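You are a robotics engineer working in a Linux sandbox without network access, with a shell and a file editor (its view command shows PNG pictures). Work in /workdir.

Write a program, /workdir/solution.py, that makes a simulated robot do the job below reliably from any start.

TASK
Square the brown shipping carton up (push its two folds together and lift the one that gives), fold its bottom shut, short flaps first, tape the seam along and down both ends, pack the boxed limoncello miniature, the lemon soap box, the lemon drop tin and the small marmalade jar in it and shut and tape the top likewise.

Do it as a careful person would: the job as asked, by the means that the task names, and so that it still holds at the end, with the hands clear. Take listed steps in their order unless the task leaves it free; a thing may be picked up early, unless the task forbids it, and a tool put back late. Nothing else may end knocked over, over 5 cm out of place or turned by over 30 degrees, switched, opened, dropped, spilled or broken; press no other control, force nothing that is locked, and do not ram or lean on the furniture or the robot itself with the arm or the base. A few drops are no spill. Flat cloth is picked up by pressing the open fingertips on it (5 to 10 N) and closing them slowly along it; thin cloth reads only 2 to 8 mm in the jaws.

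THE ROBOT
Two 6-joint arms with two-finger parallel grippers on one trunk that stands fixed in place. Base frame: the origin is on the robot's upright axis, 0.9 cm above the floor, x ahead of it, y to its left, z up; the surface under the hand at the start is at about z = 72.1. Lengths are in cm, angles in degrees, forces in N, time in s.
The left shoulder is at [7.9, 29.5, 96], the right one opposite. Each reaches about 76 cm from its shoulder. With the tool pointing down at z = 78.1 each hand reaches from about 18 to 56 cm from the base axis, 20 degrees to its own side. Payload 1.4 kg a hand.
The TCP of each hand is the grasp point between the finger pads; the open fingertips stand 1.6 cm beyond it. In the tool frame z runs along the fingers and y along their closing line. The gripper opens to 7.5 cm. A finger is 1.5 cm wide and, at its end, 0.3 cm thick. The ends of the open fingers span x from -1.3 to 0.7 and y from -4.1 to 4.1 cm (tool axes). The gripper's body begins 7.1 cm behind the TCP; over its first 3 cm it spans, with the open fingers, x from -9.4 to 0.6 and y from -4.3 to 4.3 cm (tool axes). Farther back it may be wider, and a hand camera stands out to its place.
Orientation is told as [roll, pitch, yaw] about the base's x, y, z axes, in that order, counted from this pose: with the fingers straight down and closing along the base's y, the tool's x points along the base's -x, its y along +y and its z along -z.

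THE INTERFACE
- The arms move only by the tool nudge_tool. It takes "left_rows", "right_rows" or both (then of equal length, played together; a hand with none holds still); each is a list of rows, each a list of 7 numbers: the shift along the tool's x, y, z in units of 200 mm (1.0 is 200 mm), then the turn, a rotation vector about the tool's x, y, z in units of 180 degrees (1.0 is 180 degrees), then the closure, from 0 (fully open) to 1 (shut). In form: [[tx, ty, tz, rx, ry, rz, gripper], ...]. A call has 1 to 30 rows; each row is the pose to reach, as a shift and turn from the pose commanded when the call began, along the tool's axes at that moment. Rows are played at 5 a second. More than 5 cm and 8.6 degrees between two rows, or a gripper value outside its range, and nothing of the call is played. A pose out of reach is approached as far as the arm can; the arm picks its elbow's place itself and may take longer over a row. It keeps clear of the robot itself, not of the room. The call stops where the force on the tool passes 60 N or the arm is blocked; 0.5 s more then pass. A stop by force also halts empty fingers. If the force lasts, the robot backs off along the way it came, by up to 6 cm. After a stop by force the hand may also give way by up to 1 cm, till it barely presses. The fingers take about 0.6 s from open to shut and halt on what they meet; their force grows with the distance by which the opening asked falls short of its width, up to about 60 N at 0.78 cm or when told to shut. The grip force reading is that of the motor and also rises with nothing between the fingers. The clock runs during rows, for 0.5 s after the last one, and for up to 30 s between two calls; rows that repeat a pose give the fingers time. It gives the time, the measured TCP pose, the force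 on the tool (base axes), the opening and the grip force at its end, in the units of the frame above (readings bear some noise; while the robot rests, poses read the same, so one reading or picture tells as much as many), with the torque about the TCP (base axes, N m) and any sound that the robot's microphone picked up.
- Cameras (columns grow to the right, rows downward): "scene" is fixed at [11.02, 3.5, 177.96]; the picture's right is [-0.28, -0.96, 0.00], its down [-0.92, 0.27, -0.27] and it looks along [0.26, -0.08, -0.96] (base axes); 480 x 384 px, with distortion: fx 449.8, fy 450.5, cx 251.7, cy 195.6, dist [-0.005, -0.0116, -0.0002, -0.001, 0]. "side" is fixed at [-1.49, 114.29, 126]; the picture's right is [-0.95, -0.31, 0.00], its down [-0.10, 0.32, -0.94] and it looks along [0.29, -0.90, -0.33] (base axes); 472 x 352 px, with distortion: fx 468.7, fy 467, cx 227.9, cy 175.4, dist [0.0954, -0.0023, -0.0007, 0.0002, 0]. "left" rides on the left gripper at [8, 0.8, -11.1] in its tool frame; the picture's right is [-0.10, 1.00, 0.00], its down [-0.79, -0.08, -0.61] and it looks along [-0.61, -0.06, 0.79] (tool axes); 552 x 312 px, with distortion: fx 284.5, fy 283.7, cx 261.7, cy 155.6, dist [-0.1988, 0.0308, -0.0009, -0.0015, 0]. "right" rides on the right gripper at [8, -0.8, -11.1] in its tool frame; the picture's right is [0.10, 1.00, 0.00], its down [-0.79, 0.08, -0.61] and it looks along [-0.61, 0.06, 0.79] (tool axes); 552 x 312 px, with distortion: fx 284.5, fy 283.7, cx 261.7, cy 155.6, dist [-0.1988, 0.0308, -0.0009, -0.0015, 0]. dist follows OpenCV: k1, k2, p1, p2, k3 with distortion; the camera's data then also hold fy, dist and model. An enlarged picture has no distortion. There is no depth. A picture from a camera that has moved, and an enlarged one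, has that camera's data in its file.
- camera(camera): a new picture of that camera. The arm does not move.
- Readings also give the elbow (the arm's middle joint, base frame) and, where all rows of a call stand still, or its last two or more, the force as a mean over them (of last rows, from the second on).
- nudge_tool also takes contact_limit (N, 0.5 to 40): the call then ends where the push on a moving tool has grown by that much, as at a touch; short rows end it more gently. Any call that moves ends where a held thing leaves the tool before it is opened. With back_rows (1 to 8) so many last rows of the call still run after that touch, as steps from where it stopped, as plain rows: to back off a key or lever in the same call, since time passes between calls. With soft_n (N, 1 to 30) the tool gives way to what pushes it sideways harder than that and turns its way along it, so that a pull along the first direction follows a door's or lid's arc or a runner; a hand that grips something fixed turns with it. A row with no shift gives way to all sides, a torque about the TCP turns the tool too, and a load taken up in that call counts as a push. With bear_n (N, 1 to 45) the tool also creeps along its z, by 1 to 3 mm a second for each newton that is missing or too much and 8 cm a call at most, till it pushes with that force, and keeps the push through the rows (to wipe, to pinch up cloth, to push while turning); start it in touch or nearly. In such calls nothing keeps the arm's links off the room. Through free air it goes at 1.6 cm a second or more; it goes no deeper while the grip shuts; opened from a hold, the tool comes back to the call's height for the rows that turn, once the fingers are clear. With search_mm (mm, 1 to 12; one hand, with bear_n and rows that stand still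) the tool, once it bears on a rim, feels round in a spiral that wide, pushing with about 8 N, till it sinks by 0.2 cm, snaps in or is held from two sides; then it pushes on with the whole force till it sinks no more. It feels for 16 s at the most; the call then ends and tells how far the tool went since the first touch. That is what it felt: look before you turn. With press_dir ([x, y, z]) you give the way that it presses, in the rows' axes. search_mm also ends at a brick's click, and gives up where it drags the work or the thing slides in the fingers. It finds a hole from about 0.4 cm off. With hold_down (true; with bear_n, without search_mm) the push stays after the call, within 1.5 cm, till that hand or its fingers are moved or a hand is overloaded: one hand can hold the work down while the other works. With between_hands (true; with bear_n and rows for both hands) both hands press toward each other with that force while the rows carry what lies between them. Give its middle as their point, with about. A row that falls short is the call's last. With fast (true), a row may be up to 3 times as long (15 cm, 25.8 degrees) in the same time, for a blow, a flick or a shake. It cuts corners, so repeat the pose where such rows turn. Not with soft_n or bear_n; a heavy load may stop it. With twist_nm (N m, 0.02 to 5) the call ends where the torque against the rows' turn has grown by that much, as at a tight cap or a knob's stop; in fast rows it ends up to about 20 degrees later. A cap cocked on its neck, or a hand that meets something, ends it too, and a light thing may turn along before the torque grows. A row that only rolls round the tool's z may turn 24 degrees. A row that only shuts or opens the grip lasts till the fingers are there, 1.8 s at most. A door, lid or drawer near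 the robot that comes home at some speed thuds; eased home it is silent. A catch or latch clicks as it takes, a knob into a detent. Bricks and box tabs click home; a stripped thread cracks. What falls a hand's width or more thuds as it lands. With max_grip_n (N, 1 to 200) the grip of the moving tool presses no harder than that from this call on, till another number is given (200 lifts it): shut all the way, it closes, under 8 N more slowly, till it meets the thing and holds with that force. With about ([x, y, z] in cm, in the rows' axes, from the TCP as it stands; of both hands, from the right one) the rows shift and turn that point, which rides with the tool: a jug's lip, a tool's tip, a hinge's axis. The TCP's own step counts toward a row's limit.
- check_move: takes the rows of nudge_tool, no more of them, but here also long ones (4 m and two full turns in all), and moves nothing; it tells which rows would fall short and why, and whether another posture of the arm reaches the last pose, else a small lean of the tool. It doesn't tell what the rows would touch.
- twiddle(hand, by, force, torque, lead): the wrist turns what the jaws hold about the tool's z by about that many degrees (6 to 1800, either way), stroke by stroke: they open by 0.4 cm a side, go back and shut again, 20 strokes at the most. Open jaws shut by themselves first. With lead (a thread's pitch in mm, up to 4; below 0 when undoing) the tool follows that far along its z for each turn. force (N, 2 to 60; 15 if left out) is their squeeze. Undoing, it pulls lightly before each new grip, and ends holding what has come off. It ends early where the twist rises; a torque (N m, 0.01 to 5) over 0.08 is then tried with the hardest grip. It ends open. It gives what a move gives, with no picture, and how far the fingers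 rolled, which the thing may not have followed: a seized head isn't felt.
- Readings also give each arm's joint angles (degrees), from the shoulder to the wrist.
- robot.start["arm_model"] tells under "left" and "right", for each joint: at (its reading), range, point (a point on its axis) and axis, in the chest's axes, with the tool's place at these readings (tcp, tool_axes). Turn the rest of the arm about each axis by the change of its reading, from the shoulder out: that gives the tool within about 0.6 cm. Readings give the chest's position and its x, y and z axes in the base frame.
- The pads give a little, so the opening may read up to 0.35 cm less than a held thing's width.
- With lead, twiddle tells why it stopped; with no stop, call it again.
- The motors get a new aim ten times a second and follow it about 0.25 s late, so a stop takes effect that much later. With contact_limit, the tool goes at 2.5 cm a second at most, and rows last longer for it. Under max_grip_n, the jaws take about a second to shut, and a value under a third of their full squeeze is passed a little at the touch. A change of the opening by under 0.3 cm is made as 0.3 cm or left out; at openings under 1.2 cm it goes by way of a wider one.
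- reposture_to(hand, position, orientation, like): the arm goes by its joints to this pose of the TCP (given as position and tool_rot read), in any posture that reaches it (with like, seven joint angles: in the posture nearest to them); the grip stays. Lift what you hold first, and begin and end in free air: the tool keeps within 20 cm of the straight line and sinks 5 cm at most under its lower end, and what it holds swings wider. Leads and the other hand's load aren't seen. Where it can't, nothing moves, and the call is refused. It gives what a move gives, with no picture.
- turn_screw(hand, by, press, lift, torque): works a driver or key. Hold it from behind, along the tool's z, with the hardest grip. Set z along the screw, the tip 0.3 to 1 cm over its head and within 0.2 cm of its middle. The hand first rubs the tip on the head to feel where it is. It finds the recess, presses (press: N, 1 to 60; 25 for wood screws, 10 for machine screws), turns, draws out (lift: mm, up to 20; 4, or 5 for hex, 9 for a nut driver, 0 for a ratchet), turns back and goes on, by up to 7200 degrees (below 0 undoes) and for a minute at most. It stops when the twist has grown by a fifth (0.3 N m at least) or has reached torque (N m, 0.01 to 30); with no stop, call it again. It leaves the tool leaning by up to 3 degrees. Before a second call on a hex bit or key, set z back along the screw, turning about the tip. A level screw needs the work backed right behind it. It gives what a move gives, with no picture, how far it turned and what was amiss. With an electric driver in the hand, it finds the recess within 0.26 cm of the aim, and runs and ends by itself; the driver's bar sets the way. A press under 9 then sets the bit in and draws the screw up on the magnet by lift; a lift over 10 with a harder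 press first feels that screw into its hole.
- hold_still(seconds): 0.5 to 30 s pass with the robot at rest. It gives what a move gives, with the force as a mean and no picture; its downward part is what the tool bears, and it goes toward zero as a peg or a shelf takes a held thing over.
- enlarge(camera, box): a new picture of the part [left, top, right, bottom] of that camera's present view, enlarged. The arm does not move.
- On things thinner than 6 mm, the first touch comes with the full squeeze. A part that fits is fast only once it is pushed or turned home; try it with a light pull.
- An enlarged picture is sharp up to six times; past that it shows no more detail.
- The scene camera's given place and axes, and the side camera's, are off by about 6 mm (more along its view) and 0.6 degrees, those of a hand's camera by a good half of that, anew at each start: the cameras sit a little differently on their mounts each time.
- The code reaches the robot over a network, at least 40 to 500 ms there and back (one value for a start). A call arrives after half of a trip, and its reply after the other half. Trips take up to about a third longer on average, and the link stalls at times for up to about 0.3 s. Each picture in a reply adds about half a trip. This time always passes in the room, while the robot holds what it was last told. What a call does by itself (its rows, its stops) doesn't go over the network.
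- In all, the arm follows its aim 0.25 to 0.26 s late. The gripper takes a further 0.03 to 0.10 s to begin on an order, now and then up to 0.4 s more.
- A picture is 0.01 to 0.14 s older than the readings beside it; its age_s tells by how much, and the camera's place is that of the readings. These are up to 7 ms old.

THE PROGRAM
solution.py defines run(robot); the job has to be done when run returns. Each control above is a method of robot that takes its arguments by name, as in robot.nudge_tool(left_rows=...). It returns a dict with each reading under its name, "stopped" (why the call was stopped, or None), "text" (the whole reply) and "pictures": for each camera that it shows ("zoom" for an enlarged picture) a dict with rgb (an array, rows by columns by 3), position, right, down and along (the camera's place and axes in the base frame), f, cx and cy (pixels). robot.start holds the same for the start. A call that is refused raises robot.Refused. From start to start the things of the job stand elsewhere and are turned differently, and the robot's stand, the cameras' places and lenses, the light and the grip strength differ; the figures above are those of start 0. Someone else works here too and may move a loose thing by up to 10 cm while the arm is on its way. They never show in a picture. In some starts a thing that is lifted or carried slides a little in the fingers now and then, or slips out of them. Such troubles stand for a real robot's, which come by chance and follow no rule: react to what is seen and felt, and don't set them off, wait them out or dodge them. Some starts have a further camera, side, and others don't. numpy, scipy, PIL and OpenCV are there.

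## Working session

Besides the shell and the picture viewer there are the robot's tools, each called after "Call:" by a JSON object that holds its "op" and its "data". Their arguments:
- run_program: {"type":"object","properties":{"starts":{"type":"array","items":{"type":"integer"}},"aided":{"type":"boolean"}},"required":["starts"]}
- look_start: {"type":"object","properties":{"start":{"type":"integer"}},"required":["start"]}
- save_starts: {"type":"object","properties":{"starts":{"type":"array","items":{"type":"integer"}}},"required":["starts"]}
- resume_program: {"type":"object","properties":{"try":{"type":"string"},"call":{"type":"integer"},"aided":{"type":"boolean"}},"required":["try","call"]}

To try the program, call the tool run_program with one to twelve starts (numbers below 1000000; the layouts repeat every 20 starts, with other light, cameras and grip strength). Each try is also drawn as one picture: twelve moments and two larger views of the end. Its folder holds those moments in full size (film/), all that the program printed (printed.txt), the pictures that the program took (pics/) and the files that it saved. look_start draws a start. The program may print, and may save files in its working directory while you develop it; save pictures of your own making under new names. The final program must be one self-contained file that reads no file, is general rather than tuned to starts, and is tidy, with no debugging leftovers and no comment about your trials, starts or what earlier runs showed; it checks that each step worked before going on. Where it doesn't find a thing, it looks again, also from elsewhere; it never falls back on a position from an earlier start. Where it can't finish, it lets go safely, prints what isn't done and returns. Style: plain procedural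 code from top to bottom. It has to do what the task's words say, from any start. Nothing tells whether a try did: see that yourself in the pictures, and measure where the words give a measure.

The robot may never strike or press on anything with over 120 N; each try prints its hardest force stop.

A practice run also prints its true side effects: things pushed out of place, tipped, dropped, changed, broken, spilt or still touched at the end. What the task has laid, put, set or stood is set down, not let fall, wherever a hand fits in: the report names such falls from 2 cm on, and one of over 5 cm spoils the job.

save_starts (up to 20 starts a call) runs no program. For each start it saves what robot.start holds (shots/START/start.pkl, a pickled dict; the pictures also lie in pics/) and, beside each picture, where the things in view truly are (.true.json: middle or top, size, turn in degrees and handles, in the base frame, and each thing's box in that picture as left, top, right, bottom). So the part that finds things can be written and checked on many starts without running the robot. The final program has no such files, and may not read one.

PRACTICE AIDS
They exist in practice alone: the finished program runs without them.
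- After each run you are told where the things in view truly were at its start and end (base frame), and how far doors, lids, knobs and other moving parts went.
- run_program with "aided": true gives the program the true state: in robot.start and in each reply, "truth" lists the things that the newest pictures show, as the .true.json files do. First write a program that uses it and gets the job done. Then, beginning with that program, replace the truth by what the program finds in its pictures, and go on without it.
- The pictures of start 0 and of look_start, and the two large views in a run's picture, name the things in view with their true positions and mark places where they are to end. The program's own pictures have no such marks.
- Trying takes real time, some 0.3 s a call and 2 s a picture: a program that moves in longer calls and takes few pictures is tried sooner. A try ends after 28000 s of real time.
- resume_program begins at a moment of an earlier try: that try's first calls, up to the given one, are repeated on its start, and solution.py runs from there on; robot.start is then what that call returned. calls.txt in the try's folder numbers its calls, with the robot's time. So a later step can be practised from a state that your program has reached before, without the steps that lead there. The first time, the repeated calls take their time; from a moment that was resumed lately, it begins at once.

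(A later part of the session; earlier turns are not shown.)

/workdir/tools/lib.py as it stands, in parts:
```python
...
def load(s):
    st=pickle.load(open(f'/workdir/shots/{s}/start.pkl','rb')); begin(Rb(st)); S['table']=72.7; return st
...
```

```bash
cd /workdir && cat > solution.py <<'EOF'
def run(robot):
    def g(*gaps, **o):
        return robot.nudge_tool(left_rows=[[0,0,0,0,0,0,1-gap/7.5] for gap in gaps], **o)
    def show(r): return '%.2f/%.0f%s' % (r['left_finger_gap'], r['left_finger_force'], ' '+r['heard'] if r.get('heard') else '')
    print('fine steps')
    for rep in range(4):
        g(5,5,5, max_grip_n=200)
        for k in range(12):
            w = 4.1 - 0.06*k + 0.015*rep
            r = g(w+0.45, w+0.45, w, w, w); print('%.2f:%s' % (w, show(r)), end=' ')
            if r['left_finger_force'] > 5 + 2.5*rep: break
        print()
    print('hybrid')
    for k in range(36):
        g(4.6, 4.6, 4.6, max_grip_n=7.5); g(3.95, 3.95, 3.95, 3.95, max_grip_n=7.5)
        print(show(g(3.62, 3.62, 3.62, 3.62, max_grip_n=7.5)), end=' ')
    print('\nplain')
    for w in (3.66, 3.6, 3.54, 3.48, 3.42, 3.36, 3.3, 3.2, 3.1):
        r = g(4.4, 4.4, w, w, w, w, max_grip_n=200); print('%.2f:%s' % (w, show(r)), end=' ')
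        if r.get('heard'): break
EOF
```

```text
(no output)
```

Call:
{"op": "resume_program", "data": {"try": "083_start14", "call": 487}}

```text
start 14: the program ran to its end; ended at 1179 s after 161 calls; force stops 0; side effects: order mini broken; order mini is still touched; picture: runs/086_start14/film.png
truly, at the start (base frame, cm): brown shipping carton middle [39.8, -17.6, 73.2], turned -66.0 degrees; boxed limoncello miniature middle [44.1, 11.1, 75.9], turned 61.0 degrees; brown shipping carton inside top [35.7, -19.5, 80.9], turned -66.0 degrees; lemon soap box middle [51.5, 6.4, 75.4], turned 61.0 degrees; lemon drop tin middle [32.4, 13.0, 75.4], turned 58.0 degrees; small marmalade jar middle [37.3, 20.8, 75.9], turned 58.0 degrees; order board middle [42.3, 12.2, 73.4], turned 58.0 degrees; brown shipping carton left bottom flap middle [30.6, -17.9, 73.8], turned to 0.0 degrees (shut 90.0, open 0.0); brown shipping carton left wall middle [38.3, -14.4, 73.8], turned to 2.0 degrees (shut 90.0, open 0.0); brown shipping carton front bottom flap middle [31.7, -21.3, 73.2], turned to 0.0 degrees (shut 90.0, open 0.0); brown shipping carton left top flap middle [46.1, -10.9, 73.8], turned to 0.0 degrees (shut 90.0, open 0.0); brown shipping carton front top flap middle [47.9, -14.0, 73.2], turned to 0.0 degrees (shut 90.0, open 0.0); brown shipping carton back bottom flap middle [37.8, -35.0, 74.1], turned to 0.0 degrees (shut 90.0, open 0.0); brown shipping carton back wall middle [45.9, -31.3, 74.1], turned to 178.0 degrees (shut 90.0, open 0.0); brown shipping carton back top flap middle [54.0, -27.6, 74.1], turned to 0.0 degrees (shut 90.0, open 0.0); brown shipping carton right top flap middle [55.1, -31.0, 73.5], turned to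 -0.0 degrees (shut 90.0, open 0.0)
truly, at the end (base frame, cm): brown shipping carton middle [50.9, -26.6, 78.3], turned -80.0 degrees; boxed limoncello miniature middle [44.1, 11.1, 75.9], turned 60.0 degrees; brown shipping carton inside top [43.4, -27.9, 73.8], turned -80.0 degrees; lemon soap box middle [51.5, 6.4, 75.4], turned 61.0 degrees; lemon drop tin middle [32.4, 13.0, 75.4], turned 58.0 degrees; small marmalade jar middle [37.3, 20.8, 75.9], turned 58.0 degrees; order board middle [42.3, 12.2, 73.4], turned 58.0 degrees; brown shipping carton left wall middle [41.5, -17.2, 78.3], turned to 87.4 degrees (shut 90.0, open 0.0); brown shipping carton left top flap middle [41.1, -15.4, 86.3], turned to -29.2 degrees (shut 90.0, open 0.0); brown shipping carton left bottom flap middle [42.3, -20.9, 73.6], turned to 89.8 degrees (shut 90.0, open 0.0); brown shipping carton back top flap middle [35.8, -29.8, 87.1], turned to -1.0 degrees (shut 90.0, open 0.0); brown shipping carton right top flap middle [45.7, -40.7, 86.4], turned to -24.0 degrees (shut 90.0, open 0.0); brown shipping carton front bottom flap middle [47.2, -27.2, 73.2], turned to 90.1 degrees (shut 90.0, open 0.0); brown shipping carton front top flap middle [50.9, -26.6, 87.1], turned to 0.5 degrees (shut 90.0, open 0.0); brown shipping carton back bottom flap middle [39.7, -29.2, 73.2], turned to 90.1 degrees (shut 90.0, open 0.0); lemon print tea towel middle [84.6, 5.8, 74.8], its own corners [[94.0, 6.8, 73.1], [82.0, 17.3, 73.1], [77.4, -7.5, 73.1], [98.3, 3.1, 73.1]], 31% lying open
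truly, parts that move: brown shipping carton left bottom flap turns from 90 (shut) to 0 (open) degrees: 0 at the start, 0 to 89.8 on the way, 89.8 at the end; brown shipping carton left wall turns from 90 (shut) to 0 (open) degrees: 2 at the start, 2 to 87.4 on the way, 87.4 at the end; brown shipping carton front bottom flap turns from 90 (shut) to 0 (open) degrees: 0 at the start, 0 to 90.1 on the way, 90.1 at the end; brown shipping carton left top flap turns from 90 (shut) to 0 (open) degrees: 0 at the start, -29.2 to 0 on the way, -29.2 at the end; brown shipping carton front top flap turns from 90 (shut) to 0 (open) degrees: 0 at the start, 0 to 0.5 on the way, 0.5 at the end; brown shipping carton back bottom flap turns from 90 (shut) to 0 (open) degrees: 0 at the start, 0 to 90.1 on the way, 90.1 at the end; brown shipping carton back wall turns from 90 (shut) to 0 (open) degrees: 178 at the start, 178 to 178 on the way, 178 at the end; brown shipping carton back top flap turns from 90 (shut) to 0 (open) degrees: 0 at the start, -1 to 0 on the way, -1 at the end
fine steps
4.10:4.10/0 4.04:4.00/0 3.98:4.00/0 3.92:3.93/2 3.86:3.91/4 3.80:3.91/5 3.74:3.86/10 
4.11:4.07/0 4.05:4.07/0 3.99:3.98/0 3.93:3.98/0 3.87:3.92/3 3.81:3.91/5 3.75:3.81/3 3.69:3.79/5 3.63:3.77/9 
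4.13:4.16/0 4.07:4.06/0 4.01:4.06/0 3.95:3.96/0 3.89:3.86/0 3.83:3.86/0 3.77:3.81/3 3.71:3.79/5 3.65:3.71/4 3.59:3.64/0 crack 3.53:3.54/0 3.47:3.44/0 
4.14:4.14/0 4.08:4.05/0 4.02:4.05/0 3.96:3.93/0 3.90:3.93/0 3.84:3.84/0 3.78:3.74/0 3.72:3.74/0 3.66:3.64/0 3.60:3.64/0 3.54:3.54/0 3.48:3.44/0 
hybrid
3.74/0 3.74/0 3.64/0 3.65/0 3.65/0 3.67/0 3.58/0 3.70/0 3.70/0 3.70/0 3.70/0 3.70/0 3.70/0 3.60/0 3.72/0 3.72/0 3.72/0 3.63/0 3.72/0 3.72/0 3.63/0 3.72/0 3.63/0 3.63/0 3.72/0 3.72/0 3.72/0 3.72/0 3.51/0 3.74/0 3.74/0 3.74/0 3.65/0 3.65/0 3.65/0 3.56/0 
plain
3.66:3.65/0 3.60:3.56/0 3.54:3.56/0 3.48:3.46/0 3.42:3.46/0 3.36:3.36/0 3.30:3.28/2 3.20:3.25/4 3.10:3.22/10
```

```bash
cd /workdir && cat > solution.py <<'EOF'
def run(robot):
    def g(*gaps, **o):
        return robot.nudge_tool(left_rows=[[0,0,0,0,0,0,1-gap/7.5] for gap in gaps], **o)
    def show(r): return '%.2f/%.0f%s' % (r['left_finger_gap'], r['left_finger_force'], ' '+r['heard'] if r.get('heard') else '')
    for k in range(50):
        g(5.2, 5.2, 5.2, max_grip_n=5)
        w = 4.3 + (k * 0.113) % 0.35
        while w > 3:
            r = g(w, w, w, w, max_grip_n=5)
            if r['left_finger_force'] > 4: break
            w -= 0.35
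        print('%.2f:%s' % (w, show(r)), end=' ')
    print('\nshut')
    for k in range(25):
        g(*[4.7 + 0.03 * k] * 3, max_grip_n=5); print(show(g(0, 0, 0, 0, max_grip_n=5)), end=' ')
EOF
```

```text
(no output)
```

Call:
{"op": "resume_program", "data": {"try": "083_start14", "call": 487}}

```text
start 14: the program ran to its end; ended at 1446 s after 329 calls; force stops 0; side effects: order mini broken; order mini is still touched; picture: runs/087_start14/film.png
truly, at the start (base frame, cm): brown shipping carton middle [39.8, -17.6, 73.2], turned -66.0 degrees; boxed limoncello miniature middle [44.1, 11.1, 75.9], turned 61.0 degrees; brown shipping carton inside top [35.7, -19.5, 80.9], turned -66.0 degrees; lemon soap box middle [51.5, 6.4, 75.4], turned 61.0 degrees; lemon drop tin middle [32.4, 13.0, 75.4], turned 58.0 degrees; small marmalade jar middle [37.3, 20.8, 75.9], turned 58.0 degrees; order board middle [42.3, 12.2, 73.4], turned 58.0 degrees; brown shipping carton left bottom flap middle [30.6, -17.9, 73.8], turned to 0.0 degrees (shut 90.0, open 0.0); brown shipping carton left wall middle [38.3, -14.4, 73.8], turned to 2.0 degrees (shut 90.0, open 0.0); brown shipping carton front bottom flap middle [31.7, -21.3, 73.2], turned to 0.0 degrees (shut 90.0, open 0.0); brown shipping carton left top flap middle [46.1, -10.9, 73.8], turned to 0.0 degrees (shut 90.0, open 0.0); brown shipping carton front top flap middle [47.9, -14.0, 73.2], turned to 0.0 degrees (shut 90.0, open 0.0); brown shipping carton back bottom flap middle [37.8, -35.0, 74.1], turned to 0.0 degrees (shut 90.0, open 0.0); brown shipping carton back wall middle [45.9, -31.3, 74.1], turned to 178.0 degrees (shut 90.0, open 0.0); brown shipping carton back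 top flap middle [54.0, -27.6, 74.1], turned to 0.0 degrees (shut 90.0, open 0.0); brown shipping carton right top flap middle [55.1, -31.0, 73.5], turned to -0.0 degrees (shut 90.0, open 0.0)
truly, at the end (base frame, cm): brown shipping carton middle [50.9, -26.6, 78.3], turned -80.0 degrees; boxed limoncello miniature middle [44.1, 11.1, 75.9], turned 60.0 degrees; brown shipping carton inside top [43.4, -27.9, 73.8], turned -80.0 degrees; lemon soap box middle [51.5, 6.4, 75.4], turned 61.0 degrees; lemon drop tin middle [32.4, 13.0, 75.4], turned 58.0 degrees; small marmalade jar middle [37.4, 20.8, 75.9], turned 58.0 degrees; order board middle [42.3, 12.2, 73.4], turned 58.0 degrees; brown shipping carton left wall middle [41.5, -17.2, 78.3], turned to 87.4 degrees (shut 90.0, open 0.0); brown shipping carton left top flap middle [41.1, -15.4, 86.3], turned to -29.2 degrees (shut 90.0, open 0.0); brown shipping carton left bottom flap middle [42.3, -20.9, 73.6], turned to 89.8 degrees (shut 90.0, open 0.0); brown shipping carton back top flap middle [35.8, -29.8, 87.1], turned to -1.0 degrees (shut 90.0, open 0.0); brown shipping carton right top flap middle [45.7, -40.7, 86.4], turned to -24.0 degrees (shut 90.0, open 0.0); brown shipping carton front bottom flap middle [47.2, -27.2, 73.2], turned to 90.1 degrees (shut 90.0, open 0.0); brown shipping carton front top flap middle [50.9, -26.6, 87.1], turned to 0.5 degrees (shut 90.0, open 0.0); brown shipping carton back bottom flap middle [39.7, -29.2, 73.2], turned to 90.1 degrees (shut 90.0, open 0.0); lemon print tea towel middle [84.6, 5.8, 74.8], its own corners [[94.0, 6.8, 73.1], [82.0, 17.3, 73.1], [77.4, -7.5, 73.1], [98.3, 3.1, 73.1]], 31% lying open
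truly, parts that move: brown shipping carton left bottom flap turns from 90 (shut) to 0 (open) degrees: 0 at the start, 0 to 89.8 on the way, 89.8 at the end; brown shipping carton left wall turns from 90 (shut) to 0 (open) degrees: 2 at the start, 2 to 87.4 on the way, 87.4 at the end; brown shipping carton front bottom flap turns from 90 (shut) to 0 (open) degrees: 0 at the start, 0 to 90.1 on the way, 90.1 at the end; brown shipping carton left top flap turns from 90 (shut) to 0 (open) degrees: 0 at the start, -29.2 to 0 on the way, -29.2 at the end; brown shipping carton front top flap turns from 90 (shut) to 0 (open) degrees: 0 at the start, 0 to 0.5 on the way, 0.5 at the end; brown shipping carton back bottom flap turns from 90 (shut) to 0 (open) degrees: 0 at the start, 0 to 90.1 on the way, 90.1 at the end; brown shipping carton back wall turns from 90 (shut) to 0 (open) degrees: 178 at the start, 178 to 178 on the way, 178 at the end; brown shipping carton back top flap turns from 90 (shut) to 0 (open) degrees: 0 at the start, -1 to 0 on the way, -1 at the end
3.95:3.91/5 2.66:3.72/4 3.48:3.70/7 3.59:3.70/5 3.70:3.70/6 3.46:3.70/5 2.88:3.16/2 2.99:3.39/0 3.10:3.14/8 2.87:3.35/0 2.98:3.35/0 3.09:2.69/33 2.86:3.28/0 2.97:3.28/0 2.73:2.97/0 2.84:3.07/0 2.96:3.28/0 2.72:3.00/0 2.83:3.29/0 2.95:3.39/0 2.71:2.90/0 2.82:3.00/0 2.94:3.30/0 2.70:2.90/0 2.81:3.09/0 2.92:3.29/0 2.69:2.91/0 2.80:3.01/0 2.91:3.14/0 2.68:3.15/0 2.79:3.16/0 2.90:3.36/0 2.67:2.86/0 2.78:3.26/0 2.89:3.36/0 2.66:2.88/0 2.77:2.97/0 2.88:3.07/0 2.99:3.29/0 2.76:3.01/0 2.87:3.11/0 2.98:3.42/0 2.75:3.09/0 2.86:3.21/0 2.97:3.30/0 2.74:3.00/0 2.85:3.30/0 2.96:3.30/0 2.72:3.00/0 2.84:3.30/0 
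shut
2.72/7 2.73/5 2.72/6 2.72/7 2.72/8 2.72/7 2.72/7 2.72/7 2.72/7 2.72/7 2.72/7 2.72/6 2.72/6 2.72/7 2.72/7 2.72/7 2.72/6 2.72/6 2.72/6 2.72/6 2.72/6 2.72/6 2.72/6 2.72/8 2.72/7
```

```bash
cd /workdir && cat > solution.py <<'EOF'
def run(robot):
    def g(*gaps, **o):
        return robot.nudge_tool(left_rows=[[0,0,0,0,0,0,1-gap/7.5] for gap in gaps], **o)
    def show(r): return '%.2f/%.0f%s' % (r['left_finger_gap'], r['left_finger_force'], ' '+r['heard'] if r.get('heard') else '')
    for k in range(50):
        o = g(*[7.5 - 0.02 * k] * 4)['left_finger_gap']
        print('%.2f:%s' % (o, show(g(0, 0, 0, 0, 0, 0, 0, max_grip_n=4))), end=' ')
EOF
python3 - <<'EOF'
import json,glob
for s in (2,6,8,10,13,14,15,16,17):
    for f in glob.glob('/workdir/shots/%d/pics/*scene.true.json'%s):
        t=json.load(open(f)); t=t if isinstance(t,list) else t.get('things',t)
        print(s,[(x['name'][:12],x.get('size')) for x in t if 'limon' in x['name'] or 'soap' in x['name']])
EOF
```

```text
2 [('boxed limonc', [11.7, 3.9, 3.9]), ('lemon soap b', [8.2, 5.1, 3.1])]
6 [('boxed limonc', [12.0, 4.0, 4.0]), ('lemon soap b', [8.4, 5.2, 3.1])]
8 [('boxed limonc', [12.0, 4.0, 4.0]), ('lemon soap b', [8.4, 5.2, 3.1])]
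10 [('boxed limonc', [11.2, 3.7, 3.7]), ('lemon soap b', [7.8, 4.9, 2.9])]
13 [('boxed limonc', [11.8, 3.9, 3.9]), ('lemon soap b', [8.2, 5.1, 3.1])]
14 [('boxed limonc', [12.0, 4.0, 4.0]), ('lemon soap b', [8.3, 5.2, 3.1])]
15 [('boxed limonc', [11.9, 3.9, 3.9]), ('lemon soap b', [8.3, 5.2, 3.1])]
16 [('boxed limonc', [11.7, 3.9, 3.9]), ('lemon soap b', [8.1, 5.1, 3.0])]
17 [('boxed limonc', [12.1, 4.0, 4.0]), ('lemon soap b', [8.4, 5.3, 3.2])]
```

Call:
{"op": "resume_program", "data": {"try": "083_start14", "call": 487}}

```text
start 14: the program ran to its end; ended at 1220 s after 100 calls; force stops 0; side effects: order mini broken; order mini is still touched; picture: runs/088_start14/film.png
truly, at the start (base frame, cm): brown shipping carton middle [39.8, -17.6, 73.2], turned -66.0 degrees; boxed limoncello miniature middle [44.1, 11.1, 75.9], turned 61.0 degrees; brown shipping carton inside top [35.7, -19.5, 80.9], turned -66.0 degrees; lemon soap box middle [51.5, 6.4, 75.4], turned 61.0 degrees; lemon drop tin middle [32.4, 13.0, 75.4], turned 58.0 degrees; small marmalade jar middle [37.3, 20.8, 75.9], turned 58.0 degrees; order board middle [42.3, 12.2, 73.4], turned 58.0 degrees; brown shipping carton left bottom flap middle [30.6, -17.9, 73.8], turned to 0.0 degrees (shut 90.0, open 0.0); brown shipping carton left wall middle [38.3, -14.4, 73.8], turned to 2.0 degrees (shut 90.0, open 0.0); brown shipping carton front bottom flap middle [31.7, -21.3, 73.2], turned to 0.0 degrees (shut 90.0, open 0.0); brown shipping carton left top flap middle [46.1, -10.9, 73.8], turned to 0.0 degrees (shut 90.0, open 0.0); brown shipping carton front top flap middle [47.9, -14.0, 73.2], turned to 0.0 degrees (shut 90.0, open 0.0); brown shipping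 carton back bottom flap middle [37.8, -35.0, 74.1], turned to 0.0 degrees (shut 90.0, open 0.0); brown shipping carton back wall middle [45.9, -31.3, 74.1], turned to 178.0 degrees (shut 90.0, open 0.0); brown shipping carton back top flap middle [54.0, -27.6, 74.1], turned to 0.0 degrees (shut 90.0, open 0.0); brown shipping carton right top flap middle [55.1, -31.0, 73.5], turned to -0.0 degrees (shut 90.0, open 0.0)
truly, at the end (base frame, cm): brown shipping carton middle [50.9, -26.6, 78.3], turned -80.0 degrees; boxed limoncello miniature middle [44.1, 11.1, 75.9], turned 60.0 degrees; brown shipping carton inside top [43.4, -27.9, 73.8], turned -80.0 degrees; lemon soap box middle [51.5, 6.4, 75.4], turned 61.0 degrees; lemon drop tin middle [32.4, 13.0, 75.4], turned 58.0 degrees; small marmalade jar middle [37.3, 20.8, 75.9], turned 58.0 degrees; order board middle [42.3, 12.2, 73.4], turned 58.0 degrees; brown shipping carton left wall middle [41.5, -17.2, 78.3], turned to 87.4 degrees (shut 90.0, open 0.0); brown shipping carton left top flap middle [41.1, -15.4, 86.3], turned to -29.2 degrees (shut 90.0, open 0.0); brown shipping carton left bottom flap middle [42.3, -20.9, 73.6], turned to 89.8 degrees (shut 90.0, open 0.0); brown shipping carton back top flap middle [35.8, -29.8, 87.1], turned to -1.0 degrees (shut 90.0, open 0.0); brown shipping carton right top flap middle [45.7, -40.7, 86.4], turned to -24.0 degrees (shut 90.0, open 0.0); brown shipping carton front bottom flap middle [47.2, -27.2, 73.2], turned to 90.1 degrees (shut 90.0, open 0.0); brown shipping carton front top flap middle [50.9, -26.6, 87.1], turned to 0.5 degrees (shut 90.0, open 0.0); brown shipping carton back bottom flap middle [39.7, -29.2, 73.2], turned to 90.1 degrees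 (shut 90.0, open 0.0); lemon print tea towel middle [84.6, 5.8, 74.8], its own corners [[94.0, 6.8, 73.1], [82.0, 17.3, 73.1], [77.4, -7.5, 73.1], [98.3, 3.1, 73.1]], 31% lying open
truly, parts that move: brown shipping carton left bottom flap turns from 90 (shut) to 0 (open) degrees: 0 at the start, 0 to 89.8 on the way, 89.8 at the end; brown shipping carton left wall turns from 90 (shut) to 0 (open) degrees: 2 at the start, 2 to 87.4 on the way, 87.4 at the end; brown shipping carton front bottom flap turns from 90 (shut) to 0 (open) degrees: 0 at the start, 0 to 90.1 on the way, 90.1 at the end; brown shipping carton left top flap turns from 90 (shut) to 0 (open) degrees: 0 at the start, -29.2 to 0 on the way, -29.2 at the end; brown shipping carton front top flap turns from 90 (shut) to 0 (open) degrees: 0 at the start, 0 to 0.5 on the way, 0.5 at the end; brown shipping carton back bottom flap turns from 90 (shut) to 0 (open) degrees: 0 at the start, 0 to 90.1 on the way, 90.1 at the end; brown shipping carton back wall turns from 90 (shut) to 0 (open) degrees: 178 at the start, 178 to 178 on the way, 178 at the end; brown shipping carton back top flap turns from 90 (shut) to 0 (open) degrees: 0 at the start, -1 to 0 on the way, -1 at the end
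7.50:3.70/7 7.50:3.70/6 7.50:3.70/5 7.41:3.65/5 7.46:3.65/6 7.45:3.65/5 7.35:3.61/5 7.31:3.58/5 crack 7.38:3.56/5 7.35:3.56/5 7.25:3.53/6 7.34:3.53/6 7.22:3.51/6 7.21:3.49/6 7.20:3.49/7 7.18:3.47/6 7.17:3.46/7 7.15:3.44/7 7.15:3.44/7 7.15:3.44/7 7.15:3.44/7 7.04:3.43/6 7.03:3.42/7 7.01:3.42/7 7.01:3.42/8 7.01:3.42/7 7.01:3.40/7 7.00:3.42/6 6.92:3.42/5 6.92:3.42/6 6.92:3.42/6 6.92:3.42/5 6.80:3.42/6 6.80:3.42/7 6.80:3.42/6 6.80:3.42/7 6.80:3.42/7 6.80:3.42/7 6.71:3.42/6 6.71:3.40/8 6.71:3.44/3 6.64:3.43/4 6.64:3.42/4 6.62:3.42/6 6.62:3.42/5 6.62:3.42/7 6.61:3.42/6 6.61:3.42/7 6.51:3.42/7 6.51:3.40/7
```

```bash
cd /workdir && cat > solution.py <<'EOF'
def run(robot):
    def g(*gaps, **o):
        return robot.nudge_tool(left_rows=[[0,0,0,0,0,0,1-gap/7.5] for gap in gaps], **o)
    def show(r): return '%.2f/%.0f%s' % (r['left_finger_gap'], r['left_finger_force'], ' '+r['heard'] if r.get('heard') else '')
    w = 3.93
    for k in range(60):
        run_up = 0.36 + (k * 0.137) % 0.62
        g(6, 6, 6); g(*[w + run_up] * 4, max_grip_n=200)
        r = g(0, 0, 0, 0, 0, 0, 0, max_grip_n=5)
        w = r['left_finger_gap'] + 0.007 * r['left_finger_force']
        print('%.2f:%s' % (run_up, show(r)), end=' ')
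EOF
```

```text
(no output)
```

Call:
{"op": "resume_program", "data": {"try": "083_start14", "call": 487}}

```text
start 14: the program ran to its end; ended at 1255 s after 180 calls; force stops 0; side effects: order mini broken; order mini is still touched; picture: runs/089_start14/film.png
truly, at the start (base frame, cm): brown shipping carton middle [39.8, -17.6, 73.2], turned -66.0 degrees; boxed limoncello miniature middle [44.1, 11.1, 75.9], turned 61.0 degrees; brown shipping carton inside top [35.7, -19.5, 80.9], turned -66.0 degrees; lemon soap box middle [51.5, 6.4, 75.4], turned 61.0 degrees; lemon drop tin middle [32.4, 13.0, 75.4], turned 58.0 degrees; small marmalade jar middle [37.3, 20.8, 75.9], turned 58.0 degrees; order board middle [42.3, 12.2, 73.4], turned 58.0 degrees; brown shipping carton left bottom flap middle [30.6, -17.9, 73.8], turned to 0.0 degrees (shut 90.0, open 0.0); brown shipping carton left wall middle [38.3, -14.4, 73.8], turned to 2.0 degrees (shut 90.0, open 0.0); brown shipping carton front bottom flap middle [31.7, -21.3, 73.2], turned to 0.0 degrees (shut 90.0, open 0.0); brown shipping carton left top flap middle [46.1, -10.9, 73.8], turned to 0.0 degrees (shut 90.0, open 0.0); brown shipping carton front top flap middle [47.9, -14.0, 73.2], turned to 0.0 degrees (shut 90.0, open 0.0); brown shipping carton back bottom flap middle [37.8, -35.0, 74.1], turned to 0.0 degrees (shut 90.0, open 0.0); brown shipping carton back wall middle [45.9, -31.3, 74.1], turned to 178.0 degrees (shut 90.0, open 0.0); brown shipping carton back top flap middle [54.0, -27.6, 74.1], turned to 0.0 degrees (shut 90.0, open 0.0); brown shipping carton right top flap middle [55.1, -31.0, 73.5], turned to -0.0 degrees (shut 90.0, open 0.0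)
truly, at the end (base frame, cm): brown shipping carton middle [50.9, -26.6, 78.3], turned -80.0 degrees; boxed limoncello miniature middle [44.1, 11.1, 75.9], turned 60.0 degrees; brown shipping carton inside top [43.4, -27.9, 73.8], turned -80.0 degrees; lemon soap box middle [51.5, 6.4, 75.4], turned 61.0 degrees; lemon drop tin middle [32.4, 13.0, 75.4], turned 58.0 degrees; small marmalade jar middle [37.4, 20.8, 75.9], turned 58.0 degrees; order board middle [42.3, 12.2, 73.4], turned 58.0 degrees; brown shipping carton left wall middle [41.5, -17.2, 78.3], turned to 87.4 degrees (shut 90.0, open 0.0); brown shipping carton left top flap middle [41.1, -15.4, 86.3], turned to -29.2 degrees (shut 90.0, open 0.0); brown shipping carton left bottom flap middle [42.3, -20.9, 73.6], turned to 89.8 degrees (shut 90.0, open 0.0); brown shipping carton back top flap middle [35.8, -29.8, 87.1], turned to -1.0 degrees (shut 90.0, open 0.0); brown shipping carton right top flap middle [45.7, -40.7, 86.4], turned to -24.0 degrees (shut 90.0, open 0.0); brown shipping carton front bottom flap middle [47.2, -27.2, 73.2], turned to 90.1 degrees (shut 90.0, open 0.0); brown shipping carton front top flap middle [50.9, -26.6, 87.1], turned to 0.5 degrees (shut 90.0, open 0.0); brown shipping carton back bottom flap middle [39.7, -29.2, 73.2], turned to 90.1 degrees (shut 90.0, open 0.0); lemon print tea towel middle [84.6, 5.8, 74.8], its own corners [[94.0, 6.8, 73.1], [82.0, 17.3, 73.1], [77.4, -7.5, 73.1], [98.3, 3.1, 73.1]], 31% lying open
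truly, parts that move: brown shipping carton left bottom flap turns from 90 (shut) to 0 (open) degrees: 0 at the start, 0 to 89.8 on the way, 89.8 at the end; brown shipping carton left wall turns from 90 (shut) to 0 (open) degrees: 2 at the start, 2 to 87.4 on the way, 87.4 at the end; brown shipping carton front bottom flap turns from 90 (shut) to 0 (open) degrees: 0 at the start, 0 to 90.1 on the way, 90.1 at the end; brown shipping carton left top flap turns from 90 (shut) to 0 (open) degrees: 0 at the start, -29.2 to 0 on the way, -29.2 at the end; brown shipping carton front top flap turns from 90 (shut) to 0 (open) degrees: 0 at the start, 0 to 0.5 on the way, 0.5 at the end; brown shipping carton back bottom flap turns from 90 (shut) to 0 (open) degrees: 0 at the start, 0 to 90.1 on the way, 90.1 at the end; brown shipping carton back wall turns from 90 (shut) to 0 (open) degrees: 178 at the start, 178 to 178 on the way, 178 at the end; brown shipping carton back top flap turns from 90 (shut) to 0 (open) degrees: 0 at the start, -1 to 0 on the way, -1 at the end
0.36:3.86/9 0.50:3.92/3 0.63:3.88/8 0.77:3.89/7 0.91:3.70/7 0.43:3.71/6 0.56:3.65/5 0.70:3.61/6 0.84:3.56/6 crack 0.97:3.51/6 0.49:3.51/6 0.63:3.50/6 0.76:3.49/6 0.90:3.46/6 0.42:3.47/5 0.56:3.44/7 0.69:3.44/7 0.83:3.43/7 0.97:3.43/7 0.48:3.43/5 0.62:3.42/7 0.76:3.42/6 0.89:3.42/8 0.41:3.42/6 0.55:3.42/7 0.69:3.42/7 0.82:3.40/7 0.96:3.42/6 0.48:3.42/5 0.61:3.42/7 0.75:3.42/5 0.89:3.40/7 0.40:3.42/6 0.54:3.42/6 0.68:3.40/7 0.81:3.40/7 0.95:3.40/7 0.47:3.40/6 0.61:3.39/7 0.74:3.40/6 0.88:3.39/8 0.40:3.40/6 0.53:3.39/7 0.67:3.39/7 0.81:3.39/8 0.95:3.39/7 0.46:3.40/6 0.60:3.39/7 0.74:3.40/6 0.87:3.39/7 0.39:3.39/7 0.53:3.39/7 0.66:3.39/6 0.80:3.40/6 0.94:3.39/6 0.46:3.40/6 0.59:3.40/6 0.73:3.40/6 0.87:3.39/7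 0.38:3.39/8
```

```bash
cd /workdir && cat > solution.py <<'EOF'
def run(robot):
    def g(*gaps, **o):
        return robot.nudge_tool(left_rows=[[0,0,0,0,0,0,1-gap/7.5] for gap in gaps], **o)
    def show(r): return '%.2f/%.0f%s' % (r['left_finger_gap'], r['left_finger_force'], ' '+r['heard'] if r.get('heard') else '')
    print('time course')
    for limit, start in ((7.5, 5.0), (7.5, 5.1), (2, 5.2), (2, 5.05)):
        g(start, start, start, max_grip_n=limit); out = []
        for k in range(6):
            r = robot.nudge_tool(left_rows=[[0.002 * (-1) ** k, 0, 0, 0, 0, 0, 1]]); out.append('%.1f %s' % (r['clock'] % 100, show(r)))
        print(limit, out)
    print('ramps')
    for k in range(8):
        g(4.7 + .04 * k, 4.7 + .04 * k, max_grip_n=1)
        print(show(g(0, 0, 0, max_grip_n=1)), end=' ')
    print(r['text'])
EOF
```

```text
(no output)
```

Call:
{"op": "resume_program", "data": {"try": "083_start14", "call": 487}}

```text
start 14: the program ran to its end; ended at 978 s after 44 calls; force stops 0; side effects: order mini broken; order mini is still touched; picture: runs/090_start14/film.png
truly, at the start (base frame, cm): brown shipping carton middle [39.8, -17.6, 73.2], turned -66.0 degrees; boxed limoncello miniature middle [44.1, 11.1, 75.9], turned 61.0 degrees; brown shipping carton inside top [35.7, -19.5, 80.9], turned -66.0 degrees; lemon soap box middle [51.5, 6.4, 75.4], turned 61.0 degrees; lemon drop tin middle [32.4, 13.0, 75.4], turned 58.0 degrees; small marmalade jar middle [37.3, 20.8, 75.9], turned 58.0 degrees; order board middle [42.3, 12.2, 73.4], turned 58.0 degrees; brown shipping carton left bottom flap middle [30.6, -17.9, 73.8], turned to 0.0 degrees (shut 90.0, open 0.0); brown shipping carton left wall middle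 [38.3, -14.4, 73.8], turned to 2.0 degrees (shut 90.0, open 0.0); brown shipping carton front bottom flap middle [31.7, -21.3, 73.2], turned to 0.0 degrees (shut 90.0, open 0.0); brown shipping carton left top flap middle [46.1, -10.9, 73.8], turned to 0.0 degrees (shut 90.0, open 0.0); brown shipping carton front top flap middle [47.9, -14.0, 73.2], turned to 0.0 degrees (shut 90.0, open 0.0); brown shipping carton back bottom flap middle [37.8, -35.0, 74.1], turned to 0.0 degrees (shut 90.0, open 0.0); brown shipping carton back wall middle [45.9, -31.3, 74.1], turned to 178.0 degrees (shut 90.0, open 0.0); brown shipping carton back top flap middle [54.0, -27.6, 74.1], turned to 0.0 degrees (shut 90.0, open 0.0); brown shipping carton right top flap middle [55.1, -31.0, 73.5], turned to -0.0 degrees (shut 90.0, open 0.0)
truly, at the end (base frame, cm): brown shipping carton middle [50.9, -26.6, 78.3], turned -80.0 degrees; boxed limoncello miniature middle [44.0, 11.1, 75.9], turned 60.0 degrees; brown shipping carton inside top [43.4, -27.9, 73.8], turned -80.0 degrees; lemon soap box middle [51.5, 6.4, 75.4], turned 61.0 degrees; lemon drop tin middle [32.4, 13.0, 75.4], turned 58.0 degrees; small marmalade jar middle [37.4, 20.8, 75.9], turned 58.0 degrees; order board middle [42.3, 12.2, 73.4], turned 58.0 degrees; brown shipping carton left wall middle [41.5, -17.2, 78.3], turned to 87.4 degrees (shut 90.0, open 0.0); brown shipping carton left top flap middle [41.1, -15.4, 86.3], turned to -29.2 degrees (shut 90.0, open 0.0); brown shipping carton left bottom flap middle [42.3, -20.9, 73.6], turned to 89.8 degrees (shut 90.0, open 0.0); brown shipping carton back top flap middle [35.8, -29.8, 87.1], turned to -1.0 degrees (shut 90.0, open 0.0); brown shipping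 carton right top flap middle [45.7, -40.7, 86.4], turned to -24.0 degrees (shut 90.0, open 0.0); brown shipping carton front bottom flap middle [47.2, -27.2, 73.2], turned to 90.1 degrees (shut 90.0, open 0.0); brown shipping carton front top flap middle [50.9, -26.6, 87.1], turned to 0.5 degrees (shut 90.0, open 0.0); brown shipping carton back bottom flap middle [39.7, -29.2, 73.2], turned to 90.1 degrees (shut 90.0, open 0.0); lemon print tea towel middle [84.6, 5.8, 74.8], its own corners [[94.0, 6.8, 73.1], [82.0, 17.3, 73.1], [77.4, -7.5, 73.1], [98.3, 3.1, 73.1]], 31% lying open
truly, parts that move: brown shipping carton left bottom flap turns from 90 (shut) to 0 (open) degrees: 0 at the start, 0 to 89.8 on the way, 89.8 at the end; brown shipping carton left wall turns from 90 (shut) to 0 (open) degrees: 2 at the start, 2 to 87.4 on the way, 87.4 at the end; brown shipping carton front bottom flap turns from 90 (shut) to 0 (open) degrees: 0 at the start, 0 to 90.1 on the way, 90.1 at the end; brown shipping carton left top flap turns from 90 (shut) to 0 (open) degrees: 0 at the start, -29.2 to 0 on the way, -29.2 at the end; brown shipping carton front top flap turns from 90 (shut) to 0 (open) degrees: 0 at the start, 0 to 0.5 on the way, 0.5 at the end; brown shipping carton back bottom flap turns from 90 (shut) to 0 (open) degrees: 0 at the start, 0 to 90.1 on the way, 90.1 at the end; brown shipping carton back wall turns from 90 (shut) to 0 (open) degrees: 178 at the start, 178 to 178 on the way, 178 at the end; brown shipping carton back top flap turns from 90 (shut) to 0 (open) degrees: 0 at the start, -1 to 0 on the way, -1 at the end
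time course
7.5 ['22.2 3.91/6', '23.1 3.91/6', '23.9 3.91/6', '24.7 3.91/5', '25.5 3.91/6', '26.4 3.91/6']
7.5 ['30.1 3.60/3', '30.9 3.63/7', '31.8 3.63/7', '32.6 3.63/7', '33.4 3.63/7', '34.2 3.63/7']
2 ['37.5 3.67/3', '38.3 3.67/2', '39.2 3.67/2', '40.0 3.67/3', '40.8 3.67/2', '41.6 3.67/2']
2 ['44.9 3.65/4', '45.7 3.65/4', '46.5 3.65/4', '47.3 3.65/5', '48.2 3.65/4', '49.0 3.65/4']
ramps
3.64/5 3.61/6 3.65/2 3.65/1 3.57/6 crack 3.54/5 3.54/6 3.54/6 clock: 949.0
left_position: [44.07, 11.0, 75.94]
left_tool_rot: [0.0, 4.9, 60.7]
left_force: [0.4, -0.8, 0.0]
left_torque: [0.0, 0.01, -0.02]
left_finger_gap: 3.65
left_finger_force: 4.3
left_joint angles: [18.9, 49.6, 0.0, 86.7, 44.6, 85.2, 79.5]
left_elbow: [26.89, 22.9, 113.11]
right_position: [28.63, -40.8, 118.38]
right_tool_rot: [-4.0, -49.5, -20.2]
right_force: [-0.2, 1.0, -0.8]
right_torque: [-0.02, 0.01, -0.05]
right_finger_gap: 6.47
right_finger_force: 0.0
right_joint angles: [-24.6, -24.2, 0.0, 85.0, 69.6, 90.6, -2.9]
right_elbow: [-1.99, -26.31, 120.08]
left joints allow a turn about the tool's z of: [200.0, -30.0]
chest position: [-0.01, -0.0, 96.0]
chest axes: [[1.0, 0.0, 0.0], [0.0, 1.0, 0.0], [0.0, 0.0, 1.0]]
```

```bash
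cd /workdir && cat > solution.py <<'EOF'
def run(robot):
    def g(*gaps, **o):
        return robot.nudge_tool(left_rows=[[0,0,0,0,0,0,1-gap/7.5] for gap in gaps], **o)
    def show(r): return '%.2f/%.1f%s' % (r['left_finger_gap'], r['left_finger_force'], ' '+r['heard'] if r.get('heard') else '')
    for k in range(40):
        g(5, 5, 5)
        g(5, max_grip_n=200)
        w = 4.05 + (k * 0.023) % 0.1
        for _ in range(14):
            r = g(w + 0.34, w + 0.34, w, w, w)
            if r['left_finger_force'] > 3: break
            w -= 0.05
        print('%.2f:%s' % (w, show(r)), end=' ')
        if k >= 26: print('>', show(g(0, 0, 0, 0, max_grip_n=3 if k < 33 else 6)), end='  ')
EOF
```

```text
(no output)
```

Call:
{"op": "resume_program", "data": {"try": "083_start14", "call": 487}}

```text
start 14: the program ran to its end; ended at 1715 s after 509 calls; force stops 0; side effects: order mini broken; order mini is still touched; picture: runs/091_start14/film.png
truly, at the start (base frame, cm): brown shipping carton middle [39.8, -17.6, 73.2], turned -66.0 degrees; boxed limoncello miniature middle [44.1, 11.1, 75.9], turned 61.0 degrees; brown shipping carton inside top [35.7, -19.5, 80.9], turned -66.0 degrees; lemon soap box middle [51.5, 6.4, 75.4], turned 61.0 degrees; lemon drop tin middle [32.4, 13.0, 75.4], turned 58.0 degrees; small marmalade jar middle [37.3, 20.8, 75.9], turned 58.0 degrees; order board middle [42.3, 12.2, 73.4], turned 58.0 degrees; brown shipping carton left bottom flap middle [30.6, -17.9, 73.8], turned to 0.0 degrees (shut 90.0, open 0.0); brown shipping carton left wall middle [38.3, -14.4, 73.8], turned to 2.0 degrees (shut 90.0, open 0.0); brown shipping carton front bottom flap middle [31.7, -21.3, 73.2], turned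 to 0.0 degrees (shut 90.0, open 0.0); brown shipping carton left top flap middle [46.1, -10.9, 73.8], turned to 0.0 degrees (shut 90.0, open 0.0); brown shipping carton front top flap middle [47.9, -14.0, 73.2], turned to 0.0 degrees (shut 90.0, open 0.0); brown shipping carton back bottom flap middle [37.8, -35.0, 74.1], turned to 0.0 degrees (shut 90.0, open 0.0); brown shipping carton back wall middle [45.9, -31.3, 74.1], turned to 178.0 degrees (shut 90.0, open 0.0); brown shipping carton back top flap middle [54.0, -27.6, 74.1], turned to 0.0 degrees (shut 90.0, open 0.0); brown shipping carton right top flap middle [55.1, -31.0, 73.5], turned to -0.0 degrees (shut 90.0, open 0.0)
truly, at the end (base frame, cm): brown shipping carton middle [50.9, -26.6, 78.3], turned -80.0 degrees; boxed limoncello miniature middle [44.1, 11.1, 75.9], turned 60.0 degrees; brown shipping carton inside top [43.4, -27.9, 73.8], turned -80.0 degrees; lemon soap box middle [51.5, 6.4, 75.4], turned 61.0 degrees; lemon drop tin middle [32.4, 13.0, 75.4], turned 58.0 degrees; small marmalade jar middle [37.4, 20.8, 75.9], turned 58.0 degrees; order board middle [42.3, 12.2, 73.4], turned 58.0 degrees; brown shipping carton left wall middle [41.5, -17.2, 78.3], turned to 87.4 degrees (shut 90.0, open 0.0); brown shipping carton left top flap middle [41.1, -15.4, 86.3], turned to -29.2 degrees (shut 90.0, open 0.0); brown shipping carton left bottom flap middle [42.3, -20.9, 73.6], turned to 89.8 degrees (shut 90.0, open 0.0); brown shipping carton back top flap middle [35.8, -29.8, 87.1], turned to -1.0 degrees (shut 90.0, open 0.0); brown shipping carton right top flap middle [45.7, -40.7, 86.4], turned to -24.0 degrees (shut 90.0, open 0.0); brown shipping carton front bottom flap middle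 [47.2, -27.2, 73.2], turned to 90.1 degrees (shut 90.0, open 0.0); brown shipping carton front top flap middle [50.9, -26.6, 87.1], turned to 0.5 degrees (shut 90.0, open 0.0); brown shipping carton back bottom flap middle [39.7, -29.2, 73.2], turned to 90.1 degrees (shut 90.0, open 0.0); lemon print tea towel middle [84.6, 5.8, 74.8], its own corners [[94.0, 6.8, 73.1], [82.0, 17.3, 73.1], [77.4, -7.5, 73.1], [98.3, 3.1, 73.1]], 31% lying open
truly, parts that move: brown shipping carton left bottom flap turns from 90 (shut) to 0 (open) degrees: 0 at the start, 0 to 89.8 on the way, 89.8 at the end; brown shipping carton left wall turns from 90 (shut) to 0 (open) degrees: 2 at the start, 2 to 87.4 on the way, 87.4 at the end; brown shipping carton front bottom flap turns from 90 (shut) to 0 (open) degrees: 0 at the start, 0 to 90.1 on the way, 90.1 at the end; brown shipping carton left top flap turns from 90 (shut) to 0 (open) degrees: 0 at the start, -29.2 to 0 on the way, -29.2 at the end; brown shipping carton front top flap turns from 90 (shut) to 0 (open) degrees: 0 at the start, 0 to 0.5 on the way, 0.5 at the end; brown shipping carton back bottom flap turns from 90 (shut) to 0 (open) degrees: 0 at the start, 0 to 90.1 on the way, 90.1 at the end; brown shipping carton back wall turns from 90 (shut) to 0 (open) degrees: 178 at the start, 178 to 178 on the way, 178 at the end; brown shipping carton back top flap turns from 90 (shut) to 0 (open) degrees: 0 at the start, -1 to 0 on the way, -1 at the end
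3.85:3.91/4.3 3.87:3.91/4.2 3.90:3.86/11.4 3.87:3.92/3.5 3.89:3.91/3.5 3.87:3.91/4.4 3.89:3.91/4.4 3.86:3.92/3.5 3.88:3.91/4.4 3.86:3.92/3.9 3.88:3.91/3.8 3.90:3.86/11.8 3.83:3.91/4.7 3.90:3.86/11.7 3.87:3.92/3.2 3.90:3.91/4.2 3.87:3.91/4.2 3.44:3.50/0.1 3.36:3.40/0.1 3.39:3.40/0.0 3.41:3.50/0.0 3.43:3.50/0.1 3.36:3.40/0.1 3.38:3.40/0.0 3.40:3.42/0.2 3.43:3.51/0.0 3.45:3.51/0.0 > 3.26/2.6  3.37:3.46/0.0 > 3.23/4.8  3.39:3.44/0.0 > 3.23/6.1  3.42:3.44/0.0 > 3.23/6.5  3.44:3.53/0.0 > 3.22/6.9  3.36:3.42/0.1 > 3.23/6.5  3.39:3.43/0.0 > 3.23/6.0  3.41:3.43/0.1 > 3.23/5.3  3.43:3.43/0.0 > 3.23/5.2  3.36:3.43/0.1 > 3.23/5.9  3.38:3.43/0.0 > 3.23/5.3  3.40:3.43/0.1 > 3.23/5.9  3.42:3.43/0.1 > 3.21/9.9  3.45:3.51/0.1 > 3.22/7.5
```

```bash
cd /workdir && cat > solution.py <<'EOF'
def run(robot):
    def g(*gaps, hand='left', **o):
        return robot.nudge_tool(**{hand + '_rows': [[0,0,0,0,0,0,1-gap/7.5] for gap in gaps]}, **o)
    def show(r): return '%.2f/%.0f%s' % (r['left_finger_gap'], r['left_finger_force'], ' '+r['heard'] if r.get('heard') else '')
    print('empty right hand, small steps')
    for step in (0.02, 0.05, 0.1, 0.2):
        g(6.5, hand='right'); g(5.5, hand='right')
        print(step, ' '.join('%.2f' % (5.5 - g(5.5 - step * k, hand='right')['right_finger_gap']) for k in range(9)))
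    print('box')
    for k in range(70):
        w = 3.90 - 0.002 * k
        g(w + 0.55)
        r = g(w)
        print((' %.2f: ' % w if k % 10 == 0 else '') + show(r), end=' ')
        if r['left_finger_force'] < 1: break
    print('>', show(g(0, 0, max_grip_n=2)))
EOF
```

```text
(no output)
```

Call:
{"op": "resume_program", "data": {"try": "083_start14", "call": 487}}

```text
start 14: the program ran to its end; ended at 1098 s after 185 calls; force stops 0; side effects: order mini is still touched; picture: runs/092_start14/film.png
truly, at the start (base frame, cm): brown shipping carton middle [39.8, -17.6, 73.2], turned -66.0 degrees; boxed limoncello miniature middle [44.1, 11.1, 75.9], turned 61.0 degrees; brown shipping carton inside top [35.7, -19.5, 80.9], turned -66.0 degrees; lemon soap box middle [51.5, 6.4, 75.4], turned 61.0 degrees; lemon drop tin middle [32.4, 13.0, 75.4], turned 58.0 degrees; small marmalade jar middle [37.3, 20.8, 75.9], turned 58.0 degrees; order board middle [42.3, 12.2, 73.4], turned 58.0 degrees; brown shipping carton left bottom flap middle [30.6, -17.9, 73.8], turned to 0.0 degrees (shut 90.0, open 0.0); brown shipping carton left wall middle [38.3, -14.4, 73.8], turned to 2.0 degrees (shut 90.0, open 0.0); brown shipping carton front bottom flap middle [31.7, -21.3, 73.2], turned to 0.0 degrees (shut 90.0, open 0.0); brown shipping carton left top flap middle [46.1, -10.9, 73.8], turned to 0.0 degrees (shut 90.0, open 0.0); brown shipping carton front top flap middle [47.9, -14.0, 73.2], turned to 0.0 degrees (shut 90.0, open 0.0); brown shipping carton back bottom flap middle [37.8, -35.0, 74.1], turned to 0.0 degrees (shut 90.0, open 0.0); brown shipping carton back wall middle [45.9, -31.3, 74.1], turned to 178.0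 degrees (shut 90.0, open 0.0); brown shipping carton back top flap middle [54.0, -27.6, 74.1], turned to 0.0 degrees (shut 90.0, open 0.0); brown shipping carton right top flap middle [55.1, -31.0, 73.5], turned to -0.0 degrees (shut 90.0, open 0.0)
truly, at the end (base frame, cm): brown shipping carton middle [50.9, -26.6, 78.3], turned -80.0 degrees; boxed limoncello miniature middle [44.1, 11.1, 75.9], turned 60.0 degrees; brown shipping carton inside top [43.4, -27.9, 73.8], turned -80.0 degrees; lemon soap box middle [51.5, 6.4, 75.4], turned 61.0 degrees; lemon drop tin middle [32.4, 13.0, 75.4], turned 58.0 degrees; small marmalade jar middle [37.3, 20.8, 75.9], turned 58.0 degrees; order board middle [42.3, 12.2, 73.4], turned 58.0 degrees; brown shipping carton left wall middle [41.5, -17.2, 78.3], turned to 87.4 degrees (shut 90.0, open 0.0); brown shipping carton left top flap middle [41.1, -15.4, 86.3], turned to -29.2 degrees (shut 90.0, open 0.0); brown shipping carton left bottom flap middle [42.3, -20.9, 73.6], turned to 89.8 degrees (shut 90.0, open 0.0); brown shipping carton back top flap middle [35.8, -29.8, 87.1], turned to -1.0 degrees (shut 90.0, open 0.0); brown shipping carton right top flap middle [45.7, -40.7, 86.4], turned to -24.0 degrees (shut 90.0, open 0.0); brown shipping carton front bottom flap middle [47.2, -27.2, 73.2], turned to 90.1 degrees (shut 90.0, open 0.0); brown shipping carton front top flap middle [50.9, -26.6, 87.1], turned to 0.5 degrees (shut 90.0, open 0.0); brown shipping carton back bottom flap middle [39.7, -29.2, 73.2], turned to 90.1 degrees (shut 90.0, open 0.0); lemon print tea towel middle [84.6, 5.8, 74.8], its own corners [[94.0, 6.8, 73.1], [82.0, 17.3, 73.1], [77.4, -7.5, 73.1], [98.3, 3.1, 73.1]], 31% lying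 open
truly, parts that move: brown shipping carton left bottom flap turns from 90 (shut) to 0 (open) degrees: 0 at the start, 0 to 89.8 on the way, 89.8 at the end; brown shipping carton left wall turns from 90 (shut) to 0 (open) degrees: 2 at the start, 2 to 87.4 on the way, 87.4 at the end; brown shipping carton front bottom flap turns from 90 (shut) to 0 (open) degrees: 0 at the start, 0 to 90.1 on the way, 90.1 at the end; brown shipping carton left top flap turns from 90 (shut) to 0 (open) degrees: 0 at the start, -29.2 to 0 on the way, -29.2 at the end; brown shipping carton front top flap turns from 90 (shut) to 0 (open) degrees: 0 at the start, 0 to 0.5 on the way, 0.5 at the end; brown shipping carton back bottom flap turns from 90 (shut) to 0 (open) degrees: 0 at the start, 0 to 90.1 on the way, 90.1 at the end; brown shipping carton back wall turns from 90 (shut) to 0 (open) degrees: 178 at the start, 178 to 178 on the way, 178 at the end; brown shipping carton back top flap turns from 90 (shut) to 0 (open) degrees: 0 at the start, -1 to 0 on the way, -1 at the end
empty right hand, small steps
0.02 0.03 0.03 0.03 0.03 0.03 0.03 0.03 0.03 0.03
0.05 0.03 0.03 0.03 0.03 0.03 0.33 0.33 0.33 0.33
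0.1 0.03 0.03 0.03 0.33 0.33 0.33 0.63 0.63 0.63
0.2 0.03 0.03 0.43 0.43 0.82 0.82 1.23 1.23 1.64
box
 3.90: 3.93/2 3.86/11 3.92/4 3.86/12 3.92/3 3.86/13 3.92/4 3.86/12 3.92/3 3.86/12  3.88: 3.92/3 3.85/12 3.92/3 3.86/12 3.92/4 3.85/12 3.92/4 3.91/5 3.85/12 3.92/4  3.86: 3.91/5 3.85/12 3.92/4 3.91/5 3.86/12 3.92/4 3.91/5 3.91/5 3.91/6 3.91/6  3.84: 3.91/6 3.91/5 3.91/6 3.91/6 3.91/6 3.91/6 3.91/5 3.91/5 3.91/6 3.91/6  3.82: 3.91/6 3.91/6 3.91/5 3.91/6 3.91/6 3.91/5 3.91/5 3.91/6 3.91/6 3.91/6  3.80: 3.91/6 3.91/6 3.91/6 3.91/5 3.91/6 3.91/6 3.91/6 3.91/6 3.91/6 3.91/6  3.78: 3.91/5 3.91/6 3.91/6 3.91/6 3.91/6 3.91/6 3.81/3 3.75/12 3.81/4 3.75/12 > 3.70/7
```

```bash
cd /workdir && cat > solution.py <<'EOF'
def run(robot):
    def g(gap, *zs, **o):
        return robot.nudge_tool(left_rows=[[0,0,-z/20,0,0,0,1-gap/7.5] for z in zs or (0,)], **o)
    def show(r): return '%.2f/%.0f%s%s' % (r['left_finger_gap'], r['left_finger_force'], ' '+r['heard'] if r.get('heard') else '', ' STOP' if r['stopped'] else '')
    for k in range(26):
        g(5.5); g(5.5, max_grip_n=200)
        w, touched = 4.03 + (k * 0.017) % 0.055, False
        for _ in range(12):
            w -= 0.055
            g(w + 0.55); r = g(w)
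            if r['left_finger_force'] > (3 if touched else 4.5): break
            touched = r['left_finger_force'] > 1.5
        print('%.2f:%s' % (w, show(r)), end=' ')
        if k < 4: print('up', show(g(w, 1, 2, 3, 3, 3)), 'down', show(g(w, -1, -2, -3, -3)), end=' ')
        if k >= 14: print('>', show(g(0, 0, 0, max_grip_n=5)), end='  ')
EOF
```

```text
(no output)
```

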